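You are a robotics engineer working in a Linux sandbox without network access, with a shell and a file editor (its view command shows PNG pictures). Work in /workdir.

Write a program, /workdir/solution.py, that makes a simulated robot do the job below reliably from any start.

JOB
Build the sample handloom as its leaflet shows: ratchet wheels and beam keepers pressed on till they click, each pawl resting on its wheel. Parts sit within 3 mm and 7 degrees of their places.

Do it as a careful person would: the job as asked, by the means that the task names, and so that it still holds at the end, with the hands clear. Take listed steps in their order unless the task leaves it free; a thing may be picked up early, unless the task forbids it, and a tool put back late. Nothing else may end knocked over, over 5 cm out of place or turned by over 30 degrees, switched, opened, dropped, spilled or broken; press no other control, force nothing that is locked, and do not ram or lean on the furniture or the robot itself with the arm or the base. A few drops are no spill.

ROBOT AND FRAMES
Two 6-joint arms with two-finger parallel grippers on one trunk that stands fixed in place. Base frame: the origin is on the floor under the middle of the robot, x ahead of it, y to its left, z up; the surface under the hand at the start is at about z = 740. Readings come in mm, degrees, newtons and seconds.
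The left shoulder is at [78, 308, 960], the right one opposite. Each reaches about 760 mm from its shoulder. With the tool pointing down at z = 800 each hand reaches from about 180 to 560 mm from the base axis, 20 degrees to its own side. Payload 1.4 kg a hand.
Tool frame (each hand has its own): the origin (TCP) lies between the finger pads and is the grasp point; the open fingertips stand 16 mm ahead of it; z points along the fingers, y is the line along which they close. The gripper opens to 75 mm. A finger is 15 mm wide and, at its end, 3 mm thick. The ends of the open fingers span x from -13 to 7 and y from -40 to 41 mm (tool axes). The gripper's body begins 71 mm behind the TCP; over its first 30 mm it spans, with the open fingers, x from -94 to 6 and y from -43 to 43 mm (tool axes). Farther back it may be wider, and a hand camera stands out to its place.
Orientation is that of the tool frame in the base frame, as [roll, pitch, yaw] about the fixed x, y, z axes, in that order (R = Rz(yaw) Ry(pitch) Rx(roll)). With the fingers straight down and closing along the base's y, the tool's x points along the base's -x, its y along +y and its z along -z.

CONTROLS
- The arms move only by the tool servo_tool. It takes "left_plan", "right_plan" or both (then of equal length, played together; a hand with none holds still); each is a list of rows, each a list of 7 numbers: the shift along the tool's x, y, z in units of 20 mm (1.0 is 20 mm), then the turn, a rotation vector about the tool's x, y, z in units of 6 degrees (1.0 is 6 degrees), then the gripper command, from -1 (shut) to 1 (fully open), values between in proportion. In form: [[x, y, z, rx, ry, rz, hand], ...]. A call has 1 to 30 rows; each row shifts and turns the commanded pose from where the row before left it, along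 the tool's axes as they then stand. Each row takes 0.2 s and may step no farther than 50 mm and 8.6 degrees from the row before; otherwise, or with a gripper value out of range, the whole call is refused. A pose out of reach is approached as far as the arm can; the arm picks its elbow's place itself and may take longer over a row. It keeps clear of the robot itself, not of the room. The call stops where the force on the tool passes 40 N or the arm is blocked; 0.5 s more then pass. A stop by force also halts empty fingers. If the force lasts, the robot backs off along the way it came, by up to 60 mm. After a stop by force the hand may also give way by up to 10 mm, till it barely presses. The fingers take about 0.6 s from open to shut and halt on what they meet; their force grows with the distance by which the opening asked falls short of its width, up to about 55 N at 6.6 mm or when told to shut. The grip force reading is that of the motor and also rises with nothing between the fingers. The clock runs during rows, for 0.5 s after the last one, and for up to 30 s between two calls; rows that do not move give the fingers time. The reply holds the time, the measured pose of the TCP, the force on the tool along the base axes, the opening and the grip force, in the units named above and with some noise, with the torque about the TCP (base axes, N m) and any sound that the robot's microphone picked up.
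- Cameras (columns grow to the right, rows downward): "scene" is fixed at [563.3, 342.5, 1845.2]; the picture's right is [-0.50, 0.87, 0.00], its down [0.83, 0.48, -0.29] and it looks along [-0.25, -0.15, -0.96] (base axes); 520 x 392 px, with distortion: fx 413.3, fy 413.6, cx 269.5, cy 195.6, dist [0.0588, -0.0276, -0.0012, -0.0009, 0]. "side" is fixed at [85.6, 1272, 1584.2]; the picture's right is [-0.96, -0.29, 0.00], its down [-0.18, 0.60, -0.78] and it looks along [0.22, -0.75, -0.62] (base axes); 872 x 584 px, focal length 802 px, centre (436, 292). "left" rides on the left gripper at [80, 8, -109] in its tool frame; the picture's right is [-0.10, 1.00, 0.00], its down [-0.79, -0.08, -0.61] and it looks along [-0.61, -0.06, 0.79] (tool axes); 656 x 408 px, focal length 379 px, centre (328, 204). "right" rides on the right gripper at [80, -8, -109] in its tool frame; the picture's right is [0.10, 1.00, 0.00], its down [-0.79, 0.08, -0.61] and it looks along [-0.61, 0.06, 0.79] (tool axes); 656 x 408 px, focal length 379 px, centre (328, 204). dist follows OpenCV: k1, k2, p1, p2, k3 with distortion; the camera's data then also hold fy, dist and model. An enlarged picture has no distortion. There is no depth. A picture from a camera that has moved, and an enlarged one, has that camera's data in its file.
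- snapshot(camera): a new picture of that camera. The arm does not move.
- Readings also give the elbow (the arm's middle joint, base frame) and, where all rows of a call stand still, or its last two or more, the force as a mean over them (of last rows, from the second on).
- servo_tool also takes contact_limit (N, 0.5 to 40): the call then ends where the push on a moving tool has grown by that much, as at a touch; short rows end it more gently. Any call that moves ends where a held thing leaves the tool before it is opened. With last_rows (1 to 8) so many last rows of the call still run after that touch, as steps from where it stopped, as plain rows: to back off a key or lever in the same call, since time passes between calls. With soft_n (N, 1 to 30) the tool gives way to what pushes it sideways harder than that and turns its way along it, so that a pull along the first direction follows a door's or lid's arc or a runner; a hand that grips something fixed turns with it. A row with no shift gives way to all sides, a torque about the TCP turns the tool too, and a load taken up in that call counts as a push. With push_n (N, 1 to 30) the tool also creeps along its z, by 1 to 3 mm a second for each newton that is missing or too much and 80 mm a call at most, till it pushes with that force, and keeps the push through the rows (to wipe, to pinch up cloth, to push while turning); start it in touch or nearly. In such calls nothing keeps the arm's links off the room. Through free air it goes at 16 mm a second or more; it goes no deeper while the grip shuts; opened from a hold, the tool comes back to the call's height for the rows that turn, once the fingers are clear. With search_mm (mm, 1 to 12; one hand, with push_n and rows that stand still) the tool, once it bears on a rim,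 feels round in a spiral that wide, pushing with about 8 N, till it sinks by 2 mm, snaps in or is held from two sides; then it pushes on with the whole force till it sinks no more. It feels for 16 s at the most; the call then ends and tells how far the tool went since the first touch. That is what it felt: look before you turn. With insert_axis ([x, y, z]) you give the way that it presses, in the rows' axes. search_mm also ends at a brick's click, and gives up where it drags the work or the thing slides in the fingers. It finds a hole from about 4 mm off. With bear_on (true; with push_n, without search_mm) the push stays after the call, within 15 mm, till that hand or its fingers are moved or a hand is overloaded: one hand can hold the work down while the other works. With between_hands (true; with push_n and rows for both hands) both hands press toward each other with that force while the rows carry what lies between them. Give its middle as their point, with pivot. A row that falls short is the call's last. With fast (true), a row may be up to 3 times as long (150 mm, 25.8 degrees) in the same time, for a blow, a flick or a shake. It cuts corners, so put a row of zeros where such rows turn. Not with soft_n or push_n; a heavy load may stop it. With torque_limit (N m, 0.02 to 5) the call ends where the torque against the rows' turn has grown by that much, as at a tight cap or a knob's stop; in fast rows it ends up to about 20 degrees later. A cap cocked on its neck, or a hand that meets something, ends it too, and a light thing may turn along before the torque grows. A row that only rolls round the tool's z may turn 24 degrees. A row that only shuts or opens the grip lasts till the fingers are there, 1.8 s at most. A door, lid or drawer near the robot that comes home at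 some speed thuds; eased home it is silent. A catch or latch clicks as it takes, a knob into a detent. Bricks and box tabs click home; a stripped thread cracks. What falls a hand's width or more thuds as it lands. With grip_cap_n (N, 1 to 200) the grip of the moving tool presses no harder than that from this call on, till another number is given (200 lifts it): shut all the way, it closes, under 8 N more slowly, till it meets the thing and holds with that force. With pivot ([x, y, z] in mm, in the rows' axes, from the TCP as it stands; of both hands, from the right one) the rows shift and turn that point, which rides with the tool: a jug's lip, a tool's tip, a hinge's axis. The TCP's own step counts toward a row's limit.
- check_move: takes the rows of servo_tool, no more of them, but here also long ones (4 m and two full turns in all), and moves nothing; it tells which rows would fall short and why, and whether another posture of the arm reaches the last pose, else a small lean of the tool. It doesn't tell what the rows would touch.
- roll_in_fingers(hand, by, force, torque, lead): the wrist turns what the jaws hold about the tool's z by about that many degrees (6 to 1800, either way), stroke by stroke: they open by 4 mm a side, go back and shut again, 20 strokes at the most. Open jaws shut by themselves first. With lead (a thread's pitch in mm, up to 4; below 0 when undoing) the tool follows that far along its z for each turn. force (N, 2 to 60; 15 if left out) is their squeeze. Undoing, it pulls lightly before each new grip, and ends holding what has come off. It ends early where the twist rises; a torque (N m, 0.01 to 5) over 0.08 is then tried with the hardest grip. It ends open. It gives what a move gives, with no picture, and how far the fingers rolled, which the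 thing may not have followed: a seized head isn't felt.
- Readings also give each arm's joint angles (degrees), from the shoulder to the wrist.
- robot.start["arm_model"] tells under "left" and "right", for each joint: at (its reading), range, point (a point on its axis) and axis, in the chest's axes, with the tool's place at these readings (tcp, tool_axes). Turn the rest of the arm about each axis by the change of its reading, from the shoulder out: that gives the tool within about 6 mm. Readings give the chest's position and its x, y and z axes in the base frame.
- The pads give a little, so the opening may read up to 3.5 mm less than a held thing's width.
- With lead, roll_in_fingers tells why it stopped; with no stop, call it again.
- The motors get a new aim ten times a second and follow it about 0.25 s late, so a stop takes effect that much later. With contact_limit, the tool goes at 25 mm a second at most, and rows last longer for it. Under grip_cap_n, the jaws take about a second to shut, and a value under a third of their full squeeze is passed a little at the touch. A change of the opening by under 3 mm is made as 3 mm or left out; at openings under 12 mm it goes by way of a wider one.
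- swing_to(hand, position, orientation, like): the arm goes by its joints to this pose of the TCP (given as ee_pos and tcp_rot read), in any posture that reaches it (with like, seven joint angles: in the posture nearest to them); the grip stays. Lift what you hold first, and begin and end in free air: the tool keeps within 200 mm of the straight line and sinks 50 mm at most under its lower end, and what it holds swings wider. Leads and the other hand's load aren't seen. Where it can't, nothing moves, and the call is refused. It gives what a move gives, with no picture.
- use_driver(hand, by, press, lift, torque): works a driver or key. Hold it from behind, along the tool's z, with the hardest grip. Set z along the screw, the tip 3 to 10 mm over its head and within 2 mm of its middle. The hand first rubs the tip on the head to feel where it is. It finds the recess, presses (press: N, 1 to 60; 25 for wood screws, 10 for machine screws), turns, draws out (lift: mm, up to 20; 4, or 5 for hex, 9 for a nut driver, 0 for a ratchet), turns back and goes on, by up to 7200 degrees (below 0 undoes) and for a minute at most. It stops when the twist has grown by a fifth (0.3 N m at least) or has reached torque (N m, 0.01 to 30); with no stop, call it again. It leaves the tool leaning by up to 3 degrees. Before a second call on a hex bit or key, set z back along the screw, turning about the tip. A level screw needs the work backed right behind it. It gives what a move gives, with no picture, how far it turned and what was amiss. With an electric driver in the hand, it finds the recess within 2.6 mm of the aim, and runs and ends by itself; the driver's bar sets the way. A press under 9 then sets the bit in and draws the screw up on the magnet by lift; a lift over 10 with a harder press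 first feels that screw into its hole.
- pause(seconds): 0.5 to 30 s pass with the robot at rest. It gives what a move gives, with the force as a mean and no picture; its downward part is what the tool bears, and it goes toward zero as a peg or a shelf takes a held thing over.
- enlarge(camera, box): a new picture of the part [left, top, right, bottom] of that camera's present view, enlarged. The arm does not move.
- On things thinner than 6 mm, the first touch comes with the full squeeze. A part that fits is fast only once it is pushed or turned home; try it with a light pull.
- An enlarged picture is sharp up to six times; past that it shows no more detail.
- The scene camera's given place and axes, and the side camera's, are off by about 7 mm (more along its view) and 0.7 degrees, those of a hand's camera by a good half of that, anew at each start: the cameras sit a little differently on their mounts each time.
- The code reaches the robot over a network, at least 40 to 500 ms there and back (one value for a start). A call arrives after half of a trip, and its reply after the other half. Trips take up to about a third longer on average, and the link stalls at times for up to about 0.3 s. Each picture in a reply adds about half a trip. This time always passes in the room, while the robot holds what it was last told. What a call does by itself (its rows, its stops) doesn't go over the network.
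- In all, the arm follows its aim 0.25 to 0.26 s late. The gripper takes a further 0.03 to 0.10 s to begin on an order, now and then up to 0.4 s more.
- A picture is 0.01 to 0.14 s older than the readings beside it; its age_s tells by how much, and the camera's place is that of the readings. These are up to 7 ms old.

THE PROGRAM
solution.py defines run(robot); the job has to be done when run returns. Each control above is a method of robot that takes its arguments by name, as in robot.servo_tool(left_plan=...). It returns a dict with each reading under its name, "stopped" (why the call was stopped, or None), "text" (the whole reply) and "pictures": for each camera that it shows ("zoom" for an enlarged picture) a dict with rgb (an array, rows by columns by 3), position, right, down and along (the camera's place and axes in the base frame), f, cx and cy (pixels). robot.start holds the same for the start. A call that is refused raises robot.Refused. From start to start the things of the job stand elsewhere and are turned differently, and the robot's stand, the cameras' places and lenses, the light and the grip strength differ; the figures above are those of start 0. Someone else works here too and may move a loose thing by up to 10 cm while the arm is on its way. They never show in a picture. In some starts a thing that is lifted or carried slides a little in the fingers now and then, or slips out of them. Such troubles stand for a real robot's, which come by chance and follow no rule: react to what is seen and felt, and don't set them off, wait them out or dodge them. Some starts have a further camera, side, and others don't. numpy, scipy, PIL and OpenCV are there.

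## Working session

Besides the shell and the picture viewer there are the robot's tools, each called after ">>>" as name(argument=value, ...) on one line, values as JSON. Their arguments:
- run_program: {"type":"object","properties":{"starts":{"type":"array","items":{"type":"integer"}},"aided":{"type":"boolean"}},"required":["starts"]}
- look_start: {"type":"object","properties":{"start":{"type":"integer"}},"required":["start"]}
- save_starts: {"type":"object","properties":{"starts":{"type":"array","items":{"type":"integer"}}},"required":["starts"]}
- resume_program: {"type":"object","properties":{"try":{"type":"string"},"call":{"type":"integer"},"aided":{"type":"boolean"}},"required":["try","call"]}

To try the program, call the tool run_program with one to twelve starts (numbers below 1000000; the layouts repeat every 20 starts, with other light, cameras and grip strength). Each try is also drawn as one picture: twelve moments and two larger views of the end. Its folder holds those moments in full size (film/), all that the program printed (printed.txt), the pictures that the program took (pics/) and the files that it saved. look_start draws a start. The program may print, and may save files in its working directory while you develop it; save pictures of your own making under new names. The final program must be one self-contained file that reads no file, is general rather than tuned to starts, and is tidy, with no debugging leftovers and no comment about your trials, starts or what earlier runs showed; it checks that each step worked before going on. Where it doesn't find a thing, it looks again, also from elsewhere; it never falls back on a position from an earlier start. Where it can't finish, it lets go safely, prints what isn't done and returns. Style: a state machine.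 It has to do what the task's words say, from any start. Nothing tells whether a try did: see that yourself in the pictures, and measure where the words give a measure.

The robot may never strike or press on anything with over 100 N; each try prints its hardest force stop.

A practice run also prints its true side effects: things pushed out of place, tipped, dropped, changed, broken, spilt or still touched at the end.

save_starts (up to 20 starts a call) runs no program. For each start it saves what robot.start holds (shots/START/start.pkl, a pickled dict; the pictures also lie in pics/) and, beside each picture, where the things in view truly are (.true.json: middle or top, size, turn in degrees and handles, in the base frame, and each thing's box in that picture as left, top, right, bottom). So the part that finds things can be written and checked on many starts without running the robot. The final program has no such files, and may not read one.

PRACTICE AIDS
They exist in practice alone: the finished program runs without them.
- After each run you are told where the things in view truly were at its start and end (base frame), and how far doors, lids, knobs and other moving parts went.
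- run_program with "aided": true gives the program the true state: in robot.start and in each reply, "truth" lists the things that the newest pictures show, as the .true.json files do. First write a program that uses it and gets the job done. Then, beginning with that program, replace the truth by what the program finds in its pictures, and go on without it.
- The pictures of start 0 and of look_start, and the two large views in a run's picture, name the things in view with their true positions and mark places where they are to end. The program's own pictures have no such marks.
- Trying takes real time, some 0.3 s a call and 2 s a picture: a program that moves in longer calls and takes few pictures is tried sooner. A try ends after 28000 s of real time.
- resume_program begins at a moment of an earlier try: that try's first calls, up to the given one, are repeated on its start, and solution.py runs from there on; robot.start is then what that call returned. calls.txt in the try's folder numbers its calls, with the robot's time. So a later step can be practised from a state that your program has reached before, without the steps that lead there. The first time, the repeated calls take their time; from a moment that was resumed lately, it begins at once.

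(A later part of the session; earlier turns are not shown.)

```bash
cd /workdir && cat src/g_world.py
```

```text
# ---------------------------------------------------------------- what is where

class World:
    """The arms and the things as far as they are known, and the ways of looking at them."""

    def __init__(self, robot):
        self.robot = robot
        self.arms = [Arm(robot, name) for name in ('left', 'right')]
        self.trunk = Thing('trunk', TRUNK, pose())
        self.things = [Thing('table', SHAPES['table'], flat(0, 0, TABLE)), self.trunk, Thing('shoulders', SHOULDERS, pose())]
        self.overhead, self.built, self.anchors = None, {}, {}

    def named(self, name):
        return [t for t in self.things if t.name == name]

    @property
    def base(self):
        return self.named('base')[0]

    @property
    def holders(self):
        return [t for t in self.things if t.name in FLOORS]

    def riders(self, holder):
        return [holder] + [t for t in self.things if t.holder is holder]

    def other(self, arm):
        return next(a for a in self.arms if a is not arm)

    def nearest(self, point):
        return min(self.arms, key=lambda arm: np.linalg.norm(arm.nominal[:3, 3] - point))

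    def holder_under(self, part):
        """The tray or base that a part lies on, if any."""
        return next((t for t in self.holders
                     if (np.abs(apply(inv(t.T) @ part.T, part.shape.middle) - t.shape.middle)
                         < (t.shape.high - t.shape.low) / 2)[:2].all()), None)

    def build_in(self, part, seat):
        self.built[part], part.T, part.holder = seat, self.base.T @ seat, self.base

    def bodies(self):
        return [t for arm in self.arms for t in arm.body()]

    def mover(self, arm, opening=None):
        things = self.things + self.other(arm).body()
        return Mover(arm, things, max(arm.opening, arm.asked) if opening is None else opening, arm.load, arm.grip)

    def travel(self, arm, q):
        arm.watching = False
        arm.play(self.mover(arm).rows(arm.aim, q))
        if apart(arm.tool, arm.aimed)[0] > 12:
            arm.aim = arm.q

    def reach(self, arm, tool):
        """Takes the tool from anywhere to a pose in free air."""
        arm.local = np.eye(4)
        q = arm.joints(tool)
        if not np.isfinite(strain(q)):
            raise Setback('out of reach')
        self.travel(arm, q)

    def park(self, arm):
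        arm.local = np.eye(4)
        if np.abs(arm.aim - arm.parked).max() > 1:
            self.travel(arm, arm.parked)

    def zoomed(self, camera, T, point=None, size=None):
        """A view from a camera at T: all of it, or the part that is size mm high round a point."""
        whole = View(self.robot.start['pictures'][camera], T)
        middle, extent = whole.size / 2, whole.size
        if point is not None:
            middle, depth = whole.project(point)
            extent = whole.size * np.clip(size * whole.f / depth / whole.size[1], 1 / 6, 1)
        corner = np.clip(middle - extent / 2, 0, whole.size - extent)
        reply = self.robot.enlarge(camera=camera, box=np.r_[corner, corner + extent].round().astype(int).tolist())
        return View(reply['pictures']['zoom'], T)

    def sliding(self, holder, shift, degrees):
        return Freedom(self.riders(holder), apply(holder.T, holder.shape.middle), (shift, shift, 0), (0, 0, degrees))

    def unseen(self, things):
        """All that may hide some things from above."""
        return [t for t in self.things if t not in things] + self.bodies()

    def locate(self, view, holder, centre, span, yaws):
        """Looks for a tray, the base or the leaflet, with what it holds, up to span from centre."""
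        things, level, options = self.riders(holder), TABLE - holder.shape.low[2], []
        group, known = [(t.shape, inv(holder.T) @ t.T) for t in things], self.unseen(things)

        def put(T):
            for thing, (_, local) in zip(things, group):
                thing.T = T @ local
        taken = [apply(t.T, t.shape.middle) for t in self.holders if t is not holder]
        found = [T for _, T in hunt(view, group, known, (*centre, level), span, 8, yaws, 24)
                 if all(np.linalg.norm((apply(T, holder.shape.middle) - point)[:2]) > 200 for point in taken)]
        before = holder.T
        for T in found[:4]:
            put(hunt(view, group, known, T[:3, 3], (60, 60), 4, heading(T) + np.arange(-8, 9, 2), 1)[0][1])
            fit = Fit([view], things, known + things, [Freedom(things, holder.T[:3, 3], (8, 8, 0), (0, 0, 2)),
                                                       Freedom(things, holder.T[:3, 3], (0, 0, 6), (0.6, 0.6, 0))], 24)
            if fit.support[holder] > 0.4:
                options.append((fit.score, flat(*holder.T[:2, 3], level, heading(holder.T))))
        put(max(options, key=lambda option: option[0], default=(0, before))[1])
        if not options:
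            raise Setback(f'the {holder.name} is not to be seen')

    def survey(self):
        """Finds the big things in the picture from above, and that camera's true pose with them."""
        del self.things[3:]
        self.overhead = camera_pose(self.robot.start['pictures']['scene'])
        whole = self.zoomed('scene', self.overhead)
        for name, yaws in (('fittings tray', range(0, 360, 8)), ('base', range(0, 180, 8)),
                           ('frame tray', range(0, 360, 8)), ('leaflet', range(-48, 49, 8))):
            holder = Thing(name, SHAPES[name], pose())
            self.things += [holder] + [Thing(kind, SHAPES[kind], T, holder) for kind, T in PACKING.get(name, [])]
            self.locate(whole, holder, (520, 250), (350, 750), yaws)
        views = [whole] + [self.zoomed('scene', self.overhead, apply(t.T, t.shape.middle), 380) for t in self.holders]
        big, middle = self.holders + self.named('leaflet'), self.base.T[:3, 3]
        freedoms = [Freedom(views + self.things[3:], middle, (12, 12, 0), (0, 0, 0.7)),
                    Freedom(views, middle, (0, 0, 10), (0.7, 0.7, 0))]
        Fit(views, big + [self.trunk], self.things + self.bodies(), freedoms + [self.sliding(t, 4, 1) for t in big], 64)
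        self.overhead, self.anchors = whole.T, {t: t.T for t in self.holders}

    def refit(self, holder):
        """Looks from above where a tray or the base stands now."""
        for _ in range(2):
            view = self.zoomed('scene', self.overhead, apply(holder.T, holder.shape.middle), 420)
            fit = Fit([view], self.riders(holder), self.things + self.bodies(), [self.sliding(holder, 5, 1.5)], 48)
            self.anchors[holder] = holder.T
            if fit.support[holder] > 0.6:
                return
            self.locate(self.zoomed('scene', self.overhead), holder, holder.T[:2, 3], (250, 250),
                        heading(holder.T) + np.arange(-64, 65, 8))

    def vantage(self, arm, point, bearing, slope, distance):
        """The tool pose from which the hand's camera sees a point past the fingers; bearing is from the arm's foot."""
        x, y = point[:2] - arm.nominal[:2, 3]
        R = turn(Z, math.degrees(math.atan2(y, x)) + bearing) @ turn(Y, slope - 69) @ DOWN
        return pose(point - R @ (distance * turn(Y, -21) @ Z + arm.mount[:3, 3]), R)

    @staticmethod
    def find_mount(arm, pictures):
        """Finds where the camera sits on the hand by the fingers in some of its pictures."""
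        fingers, nominal = [Thing('finger', shape, T[0]) for shape, T in hand_pieces(pose()[None], arm.opening)[:3]], arm.nominal_mount
        for spread in (1, 2):
            views = [View(picture, nominal) for picture in pictures]
            freedom = Freedom(views, nominal[:3, 3], spread * np.array((2.7, 2.7, 7)), 0.25, nominal[:3, :3])
            if min(Fit(views, fingers[:2], fingers, [freedom], 64 * spread ** 2).support.values()) > 0.65:
                arm.mount = views[0].T
                return

    def calibrate(self, arm):
        """Finds an arm's errors by how its camera sees the things from several postures, each unlike those before."""
        tray = self.named('frame tray' if arm.side > 0 else 'fittings tray')[0]
        near, far, pictures, postures = apply(tray.T, tray.shape.middle), self.base.T[:3, 3], [], []
        stands = itertools.product((0, 40, -40, 75, -75), (55, 72, 42), (0.5, 0.0, 1.0), (400, 480))
        shots = np.array([self.vantage(arm, near + share * (far - near), bearing, slope, distance)
                          for bearing, slope, share, distance in stands])
        arm.forget()
        while len(arm.sightings) < 6 and len(pictures) < 10:
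            qs = arm.joints(shots)
            qs = qs[strain(qs) < 3]
            lower = arm.joints(shifted(arm.links(qs)[3], (20, 0, -45)))
            qs = qs[self.mover(arm).room(np.where(np.isfinite(lower), lower, qs)) > 15]
            if not len(qs):
                break
            postures.append(max(qs, key=lambda q: min([40, *(np.abs(q - other).max() for other in postures)])))
            self.travel(arm, postures[-1])
            pictures.append(self.robot.snapshot(camera=arm.name)['pictures'][arm.name])
            self.find_mount(arm, pictures)
            view = View(pictures[-1], arm.tool @ arm.mount)
            riding = self.riding(arm, view)
            seen = self.holders + [t for t in self.things if t.name.endswith(('side', 'beam'))]
            fit = Fit([view], seen, self.things + riding.members[1:] + self.other(arm).body(), [riding], 100, 150)
            if fit.share(seen) > 0.5:
                arm.learn(view.T, riding.basis @ fit.spread @ riding.basis.T)
        if len(arm.sightings) < 3 or arm.mount is arm.nominal_mount:
            raise Setback(f'the {arm.name} camera does not show the things')

    @staticmethod
    def riding(arm, view):
        """The freedom of a hand's camera, with all that rides with it."""
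        freedom = Freedom([view] + arm.body()[:3] + ([arm.load] if arm.load else []), arm.tool[:3, 3], 1, 1)
        freedom.basis = arm.camera_doubt()
        return freedom.since(arm.camera(arm.q, arm.errors))

    def watch(self, arm, point, things, eye, slopes=(12, 25, 38, 52, 68)):
        """Brings a free hand to where its camera shows some things round a point, from another side than an eye."""
        arm.local, arm.watching, options = np.eye(4), False, []
        stands = itertools.product(range(-100, 101, 20), slopes, (250, 320, 400, 480, 560, 640))
        qs = arm.joints(np.array([self.vantage(arm, point, *stand) for stand in stands]))
        qs = qs[strain(qs) < 2]
        qs = qs[self.mover(arm, OPEN).room(qs, 24.0) > 23] if len(qs) else qs
        points = [apply(t.T, t.shape.points) for t in things]
        points = [p[np.argsort(np.linalg.norm(p - point, axis=1))[:360:8]] for p in points]
        screens, sight = self.things + self.other(arm).body(), unit(point - eye)
        for q in qs:
            lens = (arm.links(q)[3, 0] @ arm.mount)[:3, 3]
            seen = [(cast(lens, p - lens, screens, lambda t: t.shape.fringe)[0] > 0.997).mean() + 0.02 for p in points]
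            across = np.linalg.norm(np.cross(unit(point - lens), sight))
            options.append((seen[0] * np.mean(seen[1:] or 1) * across / (1 + strain(q) + np.abs(q - arm.aim).max() / 200), q))
        if options:
            self.travel(arm, max(options, key=lambda option: option[0])[1])
            arm.watching = True
            if arm.asked < OPEN:
                arm.jaws(OPEN)

    def show(self, point, thing, eye=None):
        """Has one hand watch a thing round a point, with the other one parked. Tells which, if either can."""
        for arm in (self.nearest(point), self.other(self.nearest(point))):
            self.park(self.other(arm))
            self.watch(arm, point, [thing], self.overhead[:3, 3] if eye is None else eye, (35, 45, 55, 68))
            if arm.watching:
                return arm
        return None

    def play(self):
        """Puts the built parts back in their seats, and tells their freedoms in them."""
        axes, freedoms = self.base.T[:3, :3], []
        for part, seat in self.built.items():
            part.T = self.base.T @ seat
            freedoms.append(Freedom([part], part.T[:3, 3], *PLAY[part.name.split()[-1]], axes))
        rocking = [t for t in self.built if not t.name.endswith(('side', 'post', 'heddle'))]
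        return freedoms + [Freedom(rocking, self.base.T[:3, 3], (0, 1.5, 0), 0, axes)]

    @staticmethod
    def slipping(arm, slack):
        """Puts a hand's load flush with the pads, and tells its freedom to slide on them by about slack mm."""
        tool, slipped = arm.tool, untwist(arm.grip @ inv(arm.flush), np.zeros(3)) * (1, 0, 1, 0, 1, 0)
        arm.load.T = tool @ twist(slipped, np.zeros(3)) @ arm.flush
        along_x, _, along_z = slack + 0.012 * np.ptp(apply(arm.grip, arm.load.shape.corners), axis=0)
        return Freedom([arm.load], tool[:3, 3], (along_x, 0.4, along_z), (0.5, 2 * slack, 0.5), tool[:3, :3])

    def look(self, arm, parts=(), freedoms=(), starts=12, close=None, slack=1.5):
        """Fits the trays, the loom, the hand's load and some more parts to a picture from the hand.

        The part close is also looked at from above, and by the other hand if that is watching."""
        views, other = [View(self.robot.snapshot(camera=arm.name)['pictures'][arm.name], arm.tool @ arm.mount)], self.other(arm)
        riding, steady = self.riding(arm, views[0]), [*self.holders, *self.built]
        placing = [riding] + [self.sliding(t, 1.5, 0.4).since(self.anchors[t]) for t in self.holders]
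        if close:
            field = apply(close.T, close.shape.middle), close.shape.reach + 170
            views.append(self.zoomed('scene', self.overhead, *field))
            if other.watching:
                views.append(self.zoomed(other.name, other.tool @ other.mount, *field))
                placing.append(self.riding(other, views[-1]))
        freedoms = [*placing, *freedoms, *self.play()] + ([self.slipping(arm, slack)] if arm.load else [])
        parts = list(dict.fromkeys(filter(None, [*parts, *steady, arm.load])))
        scene = self.things + riding.members[1:4] + arm.body()[3:] + other.body()
        fit = Fit(views, parts, scene, freedoms, starts, 160)
        seen = sum(fit.count[t] for t in steady)
        if fit.share(steady) < 0.58 and seen > 30:
            for freedom in placing:
                freedom.basis = 3 * freedom.basis
            fit = Fit(views, parts, scene, freedoms, 64, 160)
        if close:
            self.anchors.update({t: t.T for t in self.holders if fit.shares(t, 50).get(views[1], 0) > 0.6})
        elif fit.share(steady) > 0.65 and seen > 120 and arm.unfamiliar:
            arm.learn(views[0].T, riding.basis @ fit.spread[:6, :6] @ riding.basis.T)
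        for seeing, view in zip((arm, other), views[::2]):
            seeing.local = view.T @ inv(seeing.camera(seeing.q, seeing.errors))
        if arm.load:
            arm.grip = inv(arm.tool) @ arm.load.T
        return fit


class Search:
    """Finds a part anew that is not where it was thought to be."""

    TILE, LIKELY, SURE = 240.0, 0.45, 0.6

    def __init__(self, world, part, misses):
        """misses holds the points at which it was found before, to no avail."""
        self.world, self.part, self.shape, self.misses = world, part, part.shape, misses
        self.known, self.last = [t for t in world.things if t is not part], part.T
        self.middle = np.r_[apply(part.T, self.shape.middle)[:2], TABLE + 15]
        self.ups = np.array([(T @ alike)[2, :3] for T in rests_of(part.name) for alike in kind_of(part.name).alike])
        self.packed = [t.T @ T for t in world.holders for kind, T in PACKING.get(t.name, []) if kind == part.name]

    def doubt(self, point):
        """Grows for each miss at a point, and far from the trays, the base and where the part was last."""
        far = min(np.linalg.norm(point - self.middle), *(t.shape.depth(apply(inv(t.T), [point]))[0] for t in self.world.holders))
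        return 0.08 * sum(np.linalg.norm(point - miss) < 12 for miss in self.misses) + max(far - 50, 0) / 400

    def from_above(self, point, size):
        for arm in self.world.arms:
            self.world.park(arm)
        view = self.world.zoomed('scene', self.world.overhead, point, size)
        view.screens = self.world.bodies()
        return view

    def from_hand(self, point, size, eye=None):
        arm = self.world.show(point, Thing(self.part.name, self.shape, pose(point - self.shape.middle)), eye)
        if not arm:
            return None
        self.world.look(arm, starts=24)
        view = self.world.zoomed(arm.name, arm.tool @ arm.mount, point, size)
        view.screens = arm.body()[:3]
        return view

    def guesses(self, seeing, centre):
        """The likeliest poses at which the part lies round centre, with their scores."""
        view = seeing(centre, self.TILE + 2.2 * self.shape.reach)
        if not view:
            return
        clues = Clues(view, self.known, self.shape, centre, 0.55 * self.TILE)
        for R in attitudes(self.part.name, False):
            chart = clues.chart(R)
            ray, height = clues.ray(chart), -((self.shape.corners - self.shape.middle) @ R[2]).min()
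            point = view.eye + ray * (min(cast(view.eye, ray[None], self.known)[0][0], 2000) + height / min(ray[2], -0.1))
            if np.linalg.norm(point - centre) < self.TILE:
                yield chart.max() - self.doubt(point), pose(point - R @ self.shape.middle, R)

    def candidates(self, views, point):
        """Some poses round a point, unlike each other, that agree with the views."""
        shape, span = self.shape, 21 + self.shape.reach / 8
        clues = [Clues(view, self.known, shape, point, 1.5 * span) for view in views]
        grid = point + span * np.array(list(itertools.product(np.linspace(-1, 1, 19), repeat=3)))
        grid = grid[grid[:, 2] > TABLE + 3]
        cells, Rs, found, poses = [c.cells(grid) for c in clues], attitudes(self.part.name, True), [], []
        for R in Rs[np.argsort([-clues[0].chart(R).max() for R in Rs])[:400]]:
            scores = sum(c.chart(R)[where] for c, where in zip(clues, cells))
            found.append((scores.max(), pose(grid[scores.argmax()] - R @ shape.middle, R)))
        for _, T in sorted(found, key=lambda option: -option[0]):
            if len(poses) < 10 and all(shape.depth(apply(inv(T) @ other, shape.corners)).max() > 3 for other in poses):
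                poses.append(T)
        return poses

    def freedom(self):
        half = (self.shape.high - self.shape.low) / 2
        return Freedom([self.part], apply(self.part.T, self.shape.middle), 2.5, 180 / np.sqrt(half @ half - half ** 2), self.part.T[:3, :3])

    def polish(self, views, T, jolt=0.0):
        """Fits the part to the views, from about the pose T. Tells how well it fits and rests on things, and its pose."""
        part, cameras = self.part, [view.T for view in views]
        part.T = T
        self.freedom().move(jolt * np.ones(6))
        fit = Fit(views, [part], self.world.things, [self.freedom()] + [Freedom([v], v.eye, 0.8, 0) for v in views[1:]], 16, 140)
        shares = [(marks.trust > 0.55).sum() / (len(marks.trust) + 8) for marks in fit.marks if len(marks.trust) > 8]
        for view, camera in zip(views, cameras):
            view.T = camera
        packed = any(apart(T, part.T)[0] < 4 for T in self.packed)
        gap = 0 if packed else Obstacles(self.known).room([(self.shape, part.T[None])], 30.0)[0]
        resting = 0.02 * np.sign((self.ups @ part.T[2, :3]).max() - 0.98) - max((gap - 2) / 25, (-gap - 2) / 10, 0)
        return sum(shares) / max(len(shares), 2) + resting, part.T

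    def identify(self, views, guess):
        """The best of the poses round a guess, with its score."""
        packed = [T for T in self.packed if apart(T, guess)[0] < 30]
        options = [self.polish(views, T) for T in [guess, *packed, *self.candidates(views, apply(guess, self.shape.middle))]]
        rng = np.random.default_rng(0)
        for k in range(18):
            options.sort(key=lambda option: -option[0])
            options.append(self.polish(views, options[k % 3][1], rng.normal(size=6) * (k > 2)))
        score, T = max(options, key=lambda option: option[0])
        return score - self.doubt(apply(T, self.shape.middle)), T

    def examine(self, guess):
        """Looks at a place from above, and with a hand from two sides."""
        point, size, self.part.T = apply(guess, self.shape.middle), 2 * self.shape.reach + 80, guess
        views = [self.from_above(point, size)]
        for _ in range(2):
            views += filter(None, [self.from_hand(point, size, views[-1].eye)])
        return self.identify(views, guess) if len(views) > 1 else (0.0, guess)

    def run(self):
        """Looks round where the part was last, then all over the table, and at last with the hands. Tells whether it found it."""
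        world, across = self.world, unit(np.cross(self.world.overhead[:3, 0], Z))
        tiles = [self.middle + self.TILE * (i * across + j * np.cross(across, Z)) for i in range(-5, 6) for j in range(-5, 6)]
        tiles = sorted((p for p in tiles if p[0] > 80 and np.linalg.norm(p - world.nearest(p).nominal[:3, 3]) < 720),
                       key=lambda p: np.linalg.norm(p - self.middle))
        best, tried = (0.0, self.last), []
        guesses = [(np.inf, self.last)] if self.last[2, 3] < TABLE + 130 else []
        for seeing, centres in ((self.from_above, tiles[:1]), (self.from_above, tiles[1:]), (self.from_hand, tiles[:9])):
            guesses += [guess for centre in centres for guess in self.guesses(seeing, centre)]
            enough = len(tried) + (3 if len(centres) == 1 else 4)
            for score, T in sorted(guesses, key=lambda guess: -guess[0]):
                point = apply(T, self.shape.middle)
                fresh = all(np.linalg.norm(point - other) > 20 for other in tried)
                if fresh and score >= self.LIKELY and len(tried) < enough and best[0] < self.SURE + 0.1:
                    tried.append(point)
                    best = max(best, self.examine(T), key=lambda option: option[0])
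            if best[0] > self.SURE:
                break
        self.part.T = best[1] if best[0] > self.SURE else self.last
        return best[0] > self.SURE
```

```bash
cd /workdir && cat src/d_arm.py src/e_plan.py
```

```text
# ---------------------------------------------------------------- the arms

OPEN = 75.0
TIP = np.array([0, 0, 16.0])
WRIST = np.array([-44, 0, -166.3])
DOWN = np.diag([-1.0, 1, -1])
UPPER_ARM, FOREARM, WRIST_DROP = np.array([0, 0, 264.0]), np.array([-60, 0, 245.0]), np.array([0, 0, 74.0])
STIFFNESS = np.array([80, 80, 80, 12, 10, 10]) * 1000.0
LOWEST, HIGHEST = np.array([-120, -85, 22, -87, -85, -116]), np.array([120, 115, 170, 87, 85, 116])


def finger_shape(s):
    """In the tool's axes, with the pad on the plane y = 0."""
    def cut(back, thick):
        return [(x, s * y, 15.8 - back) for x in (6.1, -5.5 - 0.84 * back) for y in (0.04 * back - 0.4, thick)]
    cuts = [cut(0, 2.3), cut(28, 7.0), cut(52, 17.1), cut(72, 25.6)]
    lines = [(cuts[0][0], cuts[0][1]), (cuts[0][1], cuts[1][1]), (cuts[1][1], cuts[2][1]), (cut(8, 0)[2], cuts[2][2])]
    solids = [Solid(a + b, GREY, seen=False) for a, b in ((cuts[0], cuts[1]), (cuts[1], cuts[3]))]
    return Shape(solids + [box((-94, 6), (0, s * 26), (-71, -54), GREY, seen=False)],
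                 lines=lines, spacing=1.5, fringe=1.0)


def robot_shape(solids, berth=8.0):
    return Shape(solids, fringe=4.0, berth=berth, spacing=6)


FINGERS = mirrored(finger_shape)
PALM = robot_shape([box((-94, 6), (-43, 43), (-86, -60), ANY)], berth=3.0)
HAND = robot_shape([rod((-44, 0, 0), Z, (-200, -86), 30, ANY), box((-100, -70), (-22, 22), (-125, -86), ANY),
                    box((-14, 75), (-12, 12), (-131, -116), ANY), box((70, 106), (-22, 22), (-140, -103), ANY)], berth=6.0)
LINKS = [robot_shape([rod(ORIGIN, Z, (0, 295), 36, ANY)]),
         robot_shape([rod((-45, 0, 0), Z, (-30, 275), 44, ANY)]),
         robot_shape([box((-35, 35), (-40, 40), (-45, 32), ANY), rod((0, 0, -74), X, (20, 100), 34, ANY)])]
TRUNK = Shape([box((-70, 160), (-440, 440), (810, 860), ANY)], spacing=8, berth=5.0)
SHOULDERS = robot_shape([rod((-15, 0, 0), Z, (860, 1500), 30, ANY)]
                        + mirrored(lambda s: rod((65, s * 300, 0), Z, (860, 1000), 55, ANY)))


def frames(q):
    """For rows of joint angles: the poses of upper arm, forearm, wrist and tool, from the arm's foot."""
    T = np.tile(np.eye(4), (4, len(q), 1, 1))
    swing = turns(Z, q[:, 0])
    R = [swing @ turns(Y, pitch) for pitch in (q[:, 1], q[:, 1:3].sum(1), q[:, 1:4].sum(1) - 180)]
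    T[:, :, :3, :3] = R + [R[2] @ turns(X, q[:, 4]) @ turns(Z, q[:, 5]) @ DOWN]
    T[0, :, :3, 3] = swing @ (20 * X)
    for k, reach in enumerate((R[0] @ UPPER_ARM, R[1] @ FOREARM, -R[2] @ WRIST_DROP - T[3, :, :3, :3] @ WRIST)):
        T[k + 1, :, :3, 3] = T[k, :, :3, 3] + reach
    return T


def angles(T, spare=0.0):
    """Joint angles for a stack of tool poses given from the arm's foot; nan where over spare mm out of reach."""
    wrist = T[:, :3, 3] + T[:, :3, :3] @ WRIST
    swing = np.degrees(np.arctan2(wrist[:, 1], wrist[:, 0]))
    R = turns(Z, -swing) @ T[:, :3, :3] @ DOWN
    pitch, roll, spin = np.arctan2(R[:, 0, 2], R[:, 2, 2]), np.arcsin(-R[:, 1, 2].clip(-1, 1)), np.arctan2(*R[:, 1, :2].T)
    out = np.hypot(wrist[:, 0], wrist[:, 1]) - 20 + WRIST_DROP[2] * np.sin(pitch)
    up = wrist[:, 2] + WRIST_DROP[2] * np.cos(pitch)
    a, b, span = UPPER_ARM[2], np.linalg.norm(FOREARM), np.hypot(out, up)
    cosine = np.clip((span ** 2 - a * a - b * b) / (2 * a * b), -1, 0.992 if spare else 1)
    bend = np.where(span < a + b + spare, np.arccos(cosine), np.nan)
    shoulder = np.arctan2(out, up) - np.arctan2(b * np.sin(bend), a + b * np.cos(bend))
    elbow = bend + math.atan2(-FOREARM[0], FOREARM[2])
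    return np.column_stack([swing, np.degrees([shoulder, elbow, pitch + math.pi - shoulder - elbow, roll, spin]).T])


def strain(q):
    """Grows as joints near their stops; inf beyond them."""
    room = np.nan_to_num(np.minimum(q - LOWEST, HIGHEST - q), nan=-1)
    return np.where(room.min(-1) > 0, (np.maximum(1 - room / 22, 0) ** 2).sum(-1) * 4, np.inf)


def hand_pieces(tools, opening):
    """The two fingers, the palm and the rest of a hand, each with its poses for a stack of tool poses."""
    half = tools[:, :3, 1] * np.reshape(opening, (-1, 1)) / 2
    return [(FINGERS[0], shifted(tools, -half)), (FINGERS[1], shifted(tools, half)), (PALM, tools), (HAND, tools)]


def camera_pose(picture):
    u, _, vt = np.linalg.svd(np.array([picture['right'], picture['down'], picture['along']]).T)
    return pose(picture['position'], u @ vt)


class Arm:
    """One arm. All poses are true ones: the readings are put right by what its camera has seen."""

    # Sigmas of the joints' offsets in degrees, and of the foot's shift in mm and its lean in degrees.
    DOUBT = np.array([1.5, 1.5, 1.5, 3, 3, 3, 10, 10, 6, 0.4, 0.4])

    def __init__(self, robot, name):
        self.robot, self.name, self.side = robot, name, 1 if name == 'left' else -1
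        self.nominal, self.parked = pose((60, self.side * 300, 960)), np.array([self.side * 95.0, -15, 105, 60, 0, 0])
        self.forget()
        self.load, self.grip, self.flush, self.width = None, None, None, 0.0
        self.asked, self.squeeze = OPEN, 200
        self.clicked = self.watching = False
        self.read(robot.start)
        self.aim = self.q
        self.mount = self.nominal_mount = inv(self.tool) @ camera_pose(robot.start['pictures'][name])

    def forget(self):
        self.errors, self.spread = np.zeros(11), np.diag(self.DOUBT ** 2)
        self.sightings, self.local = [], np.eye(4)

    def read(self, reply):
        self.reply = reply
        R = Rotation.from_euler('xyz', reply[self.name + '_tcp_rot'], degrees=True).as_matrix()
        self.q = angles((inv(self.nominal) @ pose(reply[self.name + '_ee_pos'], R))[None], np.inf)[0]
        self.opening = reply[self.name + '_opening']
        self.force = np.array(reply[self.name + '_contact_force'])
        heard = str(reply.get('heard'))
        self.clicked = (self.clicked or 'snap' in heard or 'click' in heard) and 'pop' not in heard
        self.carry()

    def carry(self):
        if self.load:
            self.load.T = self.tool @ self.grip

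    def foot(self, errors):
        return self.nominal @ pose(errors[6:9], rot(np.radians([errors[9], errors[10], 0])))

    def links(self, q):
        return self.local @ self.foot(self.errors) @ frames(np.atleast_2d(q) + self.errors[:6])

    def joints(self, T, spare=0.0):
        """The readings at which the tool stands at a pose, or at each of a stack of poses."""
        q = angles((inv(self.local @ self.foot(self.errors)) @ T).reshape(-1, 4, 4), spare) - self.errors[:6]
        return q.reshape(T.shape[:-2] + (6,))

    @property
    def tool(self):
        return self.links(self.q)[3, 0]

    @property
    def aimed(self):
        return self.links(self.aim)[3, 0]

    @property
    def raised(self):
        """The readings with the hand drawn up from where it is."""
        return np.r_[self.q[0], self.parked[1:5], self.q[5]]

    def pieces(self, q, opening):
        """The arm's shapes, each with its poses for the rows of q: the hand's first, the upper arm last."""
        links = self.links(q)
        return hand_pieces(links[3], opening) + list(zip(LINKS, links))[::-1]

    def body(self, q=None, opening=None):
        pieces = self.pieces(self.q if q is None else q, self.opening if opening is None else opening)
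        return [Thing(self.name + ' arm', shape, T[0]) for shape, T in pieces]

    def camera(self, q, errors):
        return self.foot(errors) @ frames(q[None] + errors[:6])[3, 0] @ self.mount

    def camera_doubt(self):
        """A root of the covariance of where the camera is, as a twist about the TCP."""
        here, pivot = inv(self.camera(self.q, self.errors)), self.tool[:3, 3]
        J = np.array([untwist(self.camera(self.q, self.errors + 0.1 * e) @ here, pivot) * 10 for e in np.eye(11)]).T
        return np.linalg.cholesky(J @ self.spread @ J.T + np.diag(np.r_[[1.5] * 3, [0.005] * 3] ** 2))

    @property
    def unfamiliar(self):
        """Whether the arm stands free in a posture unlike those that its errors were found in."""
        return all(np.abs(q - self.q).max() > 22 for q, *_ in self.sightings) and apart(self.tool, self.aimed)[0] < 4

    def learn(self, seen, covariance):
        """Takes in one more true pose of the camera, and solves for the arm's errors anew."""
        noise = covariance + np.diag(np.r_[[0.8] * 3, [0.003] * 3] ** 2)
        self.sightings.append((self.q, seen, self.tool[:3, 3], np.linalg.inv(np.linalg.cholesky(noise))))

        def misses(errors):
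            return np.concatenate([weight @ untwist(T @ inv(self.camera(q, errors)), pivot)
                                   for q, T, pivot, weight in self.sightings] + [errors / self.DOUBT])
        best = least_squares(misses, self.errors, loss='soft_l1', f_scale=2.0, max_nfev=20)
        self.errors, self.spread = best.x, np.linalg.inv(best.jac.T @ best.jac)

    def play(self, qs, pressing=False):
        """Runs through rows of joint angles. An arm that presses on something may well be blocked by it."""
        poses = frames(np.vstack([self.aim, qs]))[3]
        steps = np.linalg.inv(poses[:-1]) @ poses[1:]
        rows = np.column_stack([steps[:, :3, 3] / 20, np.degrees(rotvec(steps)) / 6,
                                np.full(len(steps), 2 * self.asked / OPEN - 1)])
        for first in range(0, len(rows), 30):
            plan = {self.name + '_plan': rows[first:first + 30].tolist()}
            self.read(self.robot.servo_tool(**plan, grip_cap_n=self.squeeze))
            if self.reply['stopped']:
                self.aim = self.q
                if pressing and 'blocked' in self.reply['stopped']:
                    return
                raise Setback(f'the {self.name} arm was stopped: {self.reply["stopped"]}')
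        self.aim = qs[-1]

    def towards(self, T):
        """The readings for a pose or a stack of poses, or for as near to them as the stretched arm gets."""
        q = self.joints(T, 15.0)
        if not np.isfinite(q).all():
            raise Setback('the way is out of reach')
        return q

    def slide(self, goal, step=12.0):
        """Moves the aim straight to goal; against something that holds it, the tool stays behind and presses."""
        self.play(self.towards(line(self.aimed, goal, step)))

    def settle(self, goal, within=1.0, tries=4):
        """In free air: goes straight to goal, and trims away what the joints' friction leaves."""
        self.slide(goal)
        for _ in range(tries):
            distance, turned = apart(self.tool, goal)
            if distance < within and turned < 0.5 * within:
                break
            self.aim = self.towards(between(goal, self.tool, 0.7))
            self.slide(goal)

    def levers(self, point, q):
        """How a point that rides with the tool moves, in mm for a radian of each joint."""
        tools = self.links(np.vstack([q, q + np.eye(6)]))[3]
        return np.degrees(apply(tools[1:], apply(inv(tools[0]), [point]))[:, 0] - point)

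    def compliance(self, point):
        """How far such a point gives way, in mm for each newton."""
        levers = self.levers(point, self.q)
        return levers.T / STIFFNESS @ levers

    def strained(self, tool, pushes):
        """The aim with which the soft joints, held at the pose tool, push with some forces, each at its point."""
        q = self.towards(tool)
        return q + sum(np.degrees(self.levers(point, q) @ force / STIFFNESS) for point, force in pushes)

    def bear(self, tool, pushes):
        goal = np.clip(self.strained(tool, pushes), LOWEST, HIGHEST)
        distance, turned = apart(self.aimed, self.links(goal)[3, 0])
        rows = max(distance / 4, turned / 2, np.abs(goal - self.aim).max() / 2.5)
        self.play(np.linspace(self.aim, goal, 2 + int(rows))[1:], pressing=True)

    def jaws(self, opening, squeeze=200):
        self.asked, self.squeeze = float(np.clip(opening, 0, OPEN)), squeeze
        self.play(np.tile(self.aim, (3 if squeeze == 200 else 6, 1)))

    def relax(self):
        """Takes the aim back to where the tool is, and forgets a load that is no longer between the fingers."""
        self.bear(self.tool, [])
        self.jaws(self.asked, self.squeeze)
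        if self.opening < self.width - 4:
            self.load = None

    def seize(self, goal, opening, width):
        """Brings the fingers to a pose and shuts them. Tells whether they met something of that width."""
        self.jaws(opening)
        self.settle(goal @ pose(-18 * Z), 1.5)
        self.settle(goal)
        self.jaws(0)
        return -5 < self.opening - width < 2.5

    def take(self, part, grip):
        self.load, self.grip, self.flush, self.width, part.holder = part, grip, grip, self.opening, None

    def set_down(self, most):
        """Lowers the load by up to so many mm, till it rests on something."""
        lag = self.tool[2, 3] - self.aimed[2, 3]
        for _ in np.arange(0, most, 4.0):
            self.slide(shifted(self.aimed, -4 * Z))
            if self.tool[2, 3] - self.aimed[2, 3] > lag + 5.5:
                break
        self.slide(shifted(self.tool, -2 * Z), step=5.0)

    def let_go(self, opening):
        """Opens the fingers and draws them back."""
        self.load = None
        self.jaws(opening)
        self.slide(self.aimed @ pose(-45 * Z), step=8.0)
# ---------------------------------------------------------------- planning

class Setback(Exception):
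    """A step did not work out; the text says how."""


def sunk(shape, points):
    """For each set of points in a shape's frame: how far the nearest lies outside it, if that is near."""
    outside = np.maximum(shape.low - points, points - shape.high).max(-1)
    least = np.maximum(outside.min(1), Obstacles.NEAR)
    i, j = np.nonzero(outside < Obstacles.NEAR)
    if len(i):
        np.minimum.at(least, i, shape.depth(points[i, j]))
    return least


def gaps(shape, other, poses):
    """The room between two shapes, for each pose of the first in the frame of the other."""
    return np.minimum(sunk(other, apply(poses, shape.probes)), sunk(shape, apply(np.linalg.inv(poses), other.probes)))


class Obstacles:
    """Things that stand still while something moves."""

    NEAR = 32.0

    def __init__(self, things):
        self.shapes = [t.shape for t in things]
        self.into = np.array([inv(t.T) for t in things])
        self.middles = np.array([apply(t.T, t.shape.middle) for t in things])
        self.lows, self.highs, self.reaches, self.berths = (
            np.array([getattr(s, a) for s in self.shapes]) for a in ('low', 'high', 'reach', 'berth'))

    def room(self, pieces, most=16.0):
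        """For each row of the pieces' poses: the least room, less the berths, and at most most."""
        room = np.full(len(pieces[0][1]), most)
        for shape, poses in pieces:
            corners = apply(poses, list(itertools.product(*zip(shape.low, shape.high))))
            local = apply(self.into, corners.reshape(-1, 3)).reshape(len(self.shapes), -1, 8, 3)
            theirs = apply(np.linalg.inv(poses), self.middles)
            far = np.maximum(np.maximum(self.lows[:, None] - local.max(2), local.min(2) - self.highs[:, None]).max(-1),
                             (np.maximum(shape.low - theirs, theirs - shape.high).max(-1) - self.reaches).T)
            berths = self.berths + shape.berth
            for k in np.argsort(far.min(1)):
                rows = np.flatnonzero(far[k] - berths[k] < np.where(room > -3, room, -np.inf))
                if len(rows):
                    room[rows] = np.minimum(room[rows], gaps(shape, self.shapes[k], self.into[k] @ poses[rows]) - berths[k])
        return room


class Mover:
    """An arm with its opening and its load, among obstacles. The robot itself guards its trunk by the readings."""

    GUARDED = Obstacles([Thing('trunk', TRUNK, pose())])

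    def __init__(self, arm, things, opening, load=None, grip=None):
        self.arm, self.opening, self.load, self.grip = arm, opening, load, grip
        self.obstacles = Obstacles([t for t in things if t is not load])

    @classmethod
    def guard(cls, arm, qs, opening, most=16.0):
        return cls.GUARDED.room(hand_pieces(arm.nominal @ frames(np.asarray(qs))[3], opening), most + 3) - 3

    def room(self, qs, most=16.0):
        pieces = self.arm.pieces(qs, self.opening)
        loaded = [(self.load.shape, pieces[2][1] @ self.grip)] if self.load else []
        room = np.minimum(self.obstacles.room(pieces[:-2] + loaded, most), self.guard(self.arm, qs, self.opening, most))
        return np.minimum(room, self.obstacles.room([(s, T @ pose(90 * Z)) for s, T in pieces[-2:-1]], most))

    def steps(self, a, b, step, degrees):
        """Rows from a to b by the joints, without a."""
        fine = np.linspace(a, b, 9)
        tools = frames(fine)[3]
        way = np.linalg.norm(np.diff(tools[:, :3, 3], axis=0), axis=1).max()
        turned = max(angle(A.T @ B) for A, B in zip(tools[:-1, :3, :3], tools[1:, :3, :3]))
        return np.linspace(a, b, 1 + max(1, math.ceil(8 * max(way / step, turned / degrees))))[1:]

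    def route(self, start, goal, margin):
        """Corners of a way between two sets of joint angles that leaves a margin in mm, if one is found."""
        ends = self.room([start, goal])

        def free(a, b):
            qs = self.steps(a, b, 1.5 * margin + 2, 5)
            away = np.minimum(*(np.abs(qs - end).max(1) + 2 * room for end, room in zip((start, goal), ends)))
            needed = np.minimum(away / 2 - 1.5, margin)
            return all((self.room(qs[part], margin + 0.5) > needed[part]).all()
                       for part in (slice(len(qs) // 2, None, 5), slice(None)))

        if free(start, goal):
            return [start, goal]
        rng, trees = np.random.default_rng(1), ([[start]], [[goal]])
        for turn_number in range(250):
            grown, other = trees[turn_number % 2], trees[1 - turn_number % 2]
            branch = grown[rng.integers(len(grown)) if turn_number > 12 else 0]
            q = branch[-1] + rng.uniform(0, 0.5) * (other[0][0] - branch[-1]) + rng.normal(size=6) * min(2 + turn_number / 3, 20)
            q = q + rng.uniform(0, 1) * np.array([0, -26, -6, 14, 0, 0])
            if turn_number < 4:
                q = self.arm.joints(shifted(self.arm.links(branch[-1])[3, 0], (120, 60)[turn_number // 2] * Z))
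            q = np.clip(np.where(np.isfinite(q), q, branch[-1]), LOWEST, HIGHEST)
            if self.room([q])[0] > 0.7 * margin and free(branch[-1], q):
                grown.append(branch + [q])
                nearest = min(other, key=lambda b: np.abs(b[-1] - q).sum())
                if free(q, nearest[-1]):
                    corners = grown[-1] + nearest[::-1]
                    return self.straightened(corners if corners[0] is start else corners[::-1], free)
        return None

    @staticmethod
    def straightened(corners, free):
        kept, at = corners[:1], 0
        while at < len(corners) - 1:
            at = next(k for k in range(len(corners) - 1, at, -1) if k == at + 1 or free(corners[at], corners[k]))
            kept.append(corners[at])
        return kept

    def rows(self, start, goal):
        corners = self.route(start, goal, 11.0) or self.route(start, goal, 5.0)
        if not corners:
            raise Setback('there is no free way for the arm')
        pace = (30, 6) if self.load else (42, 7.5)
        return np.vstack([self.steps(a, b, *pace) for a, b in zip(corners, corners[1:])])
```

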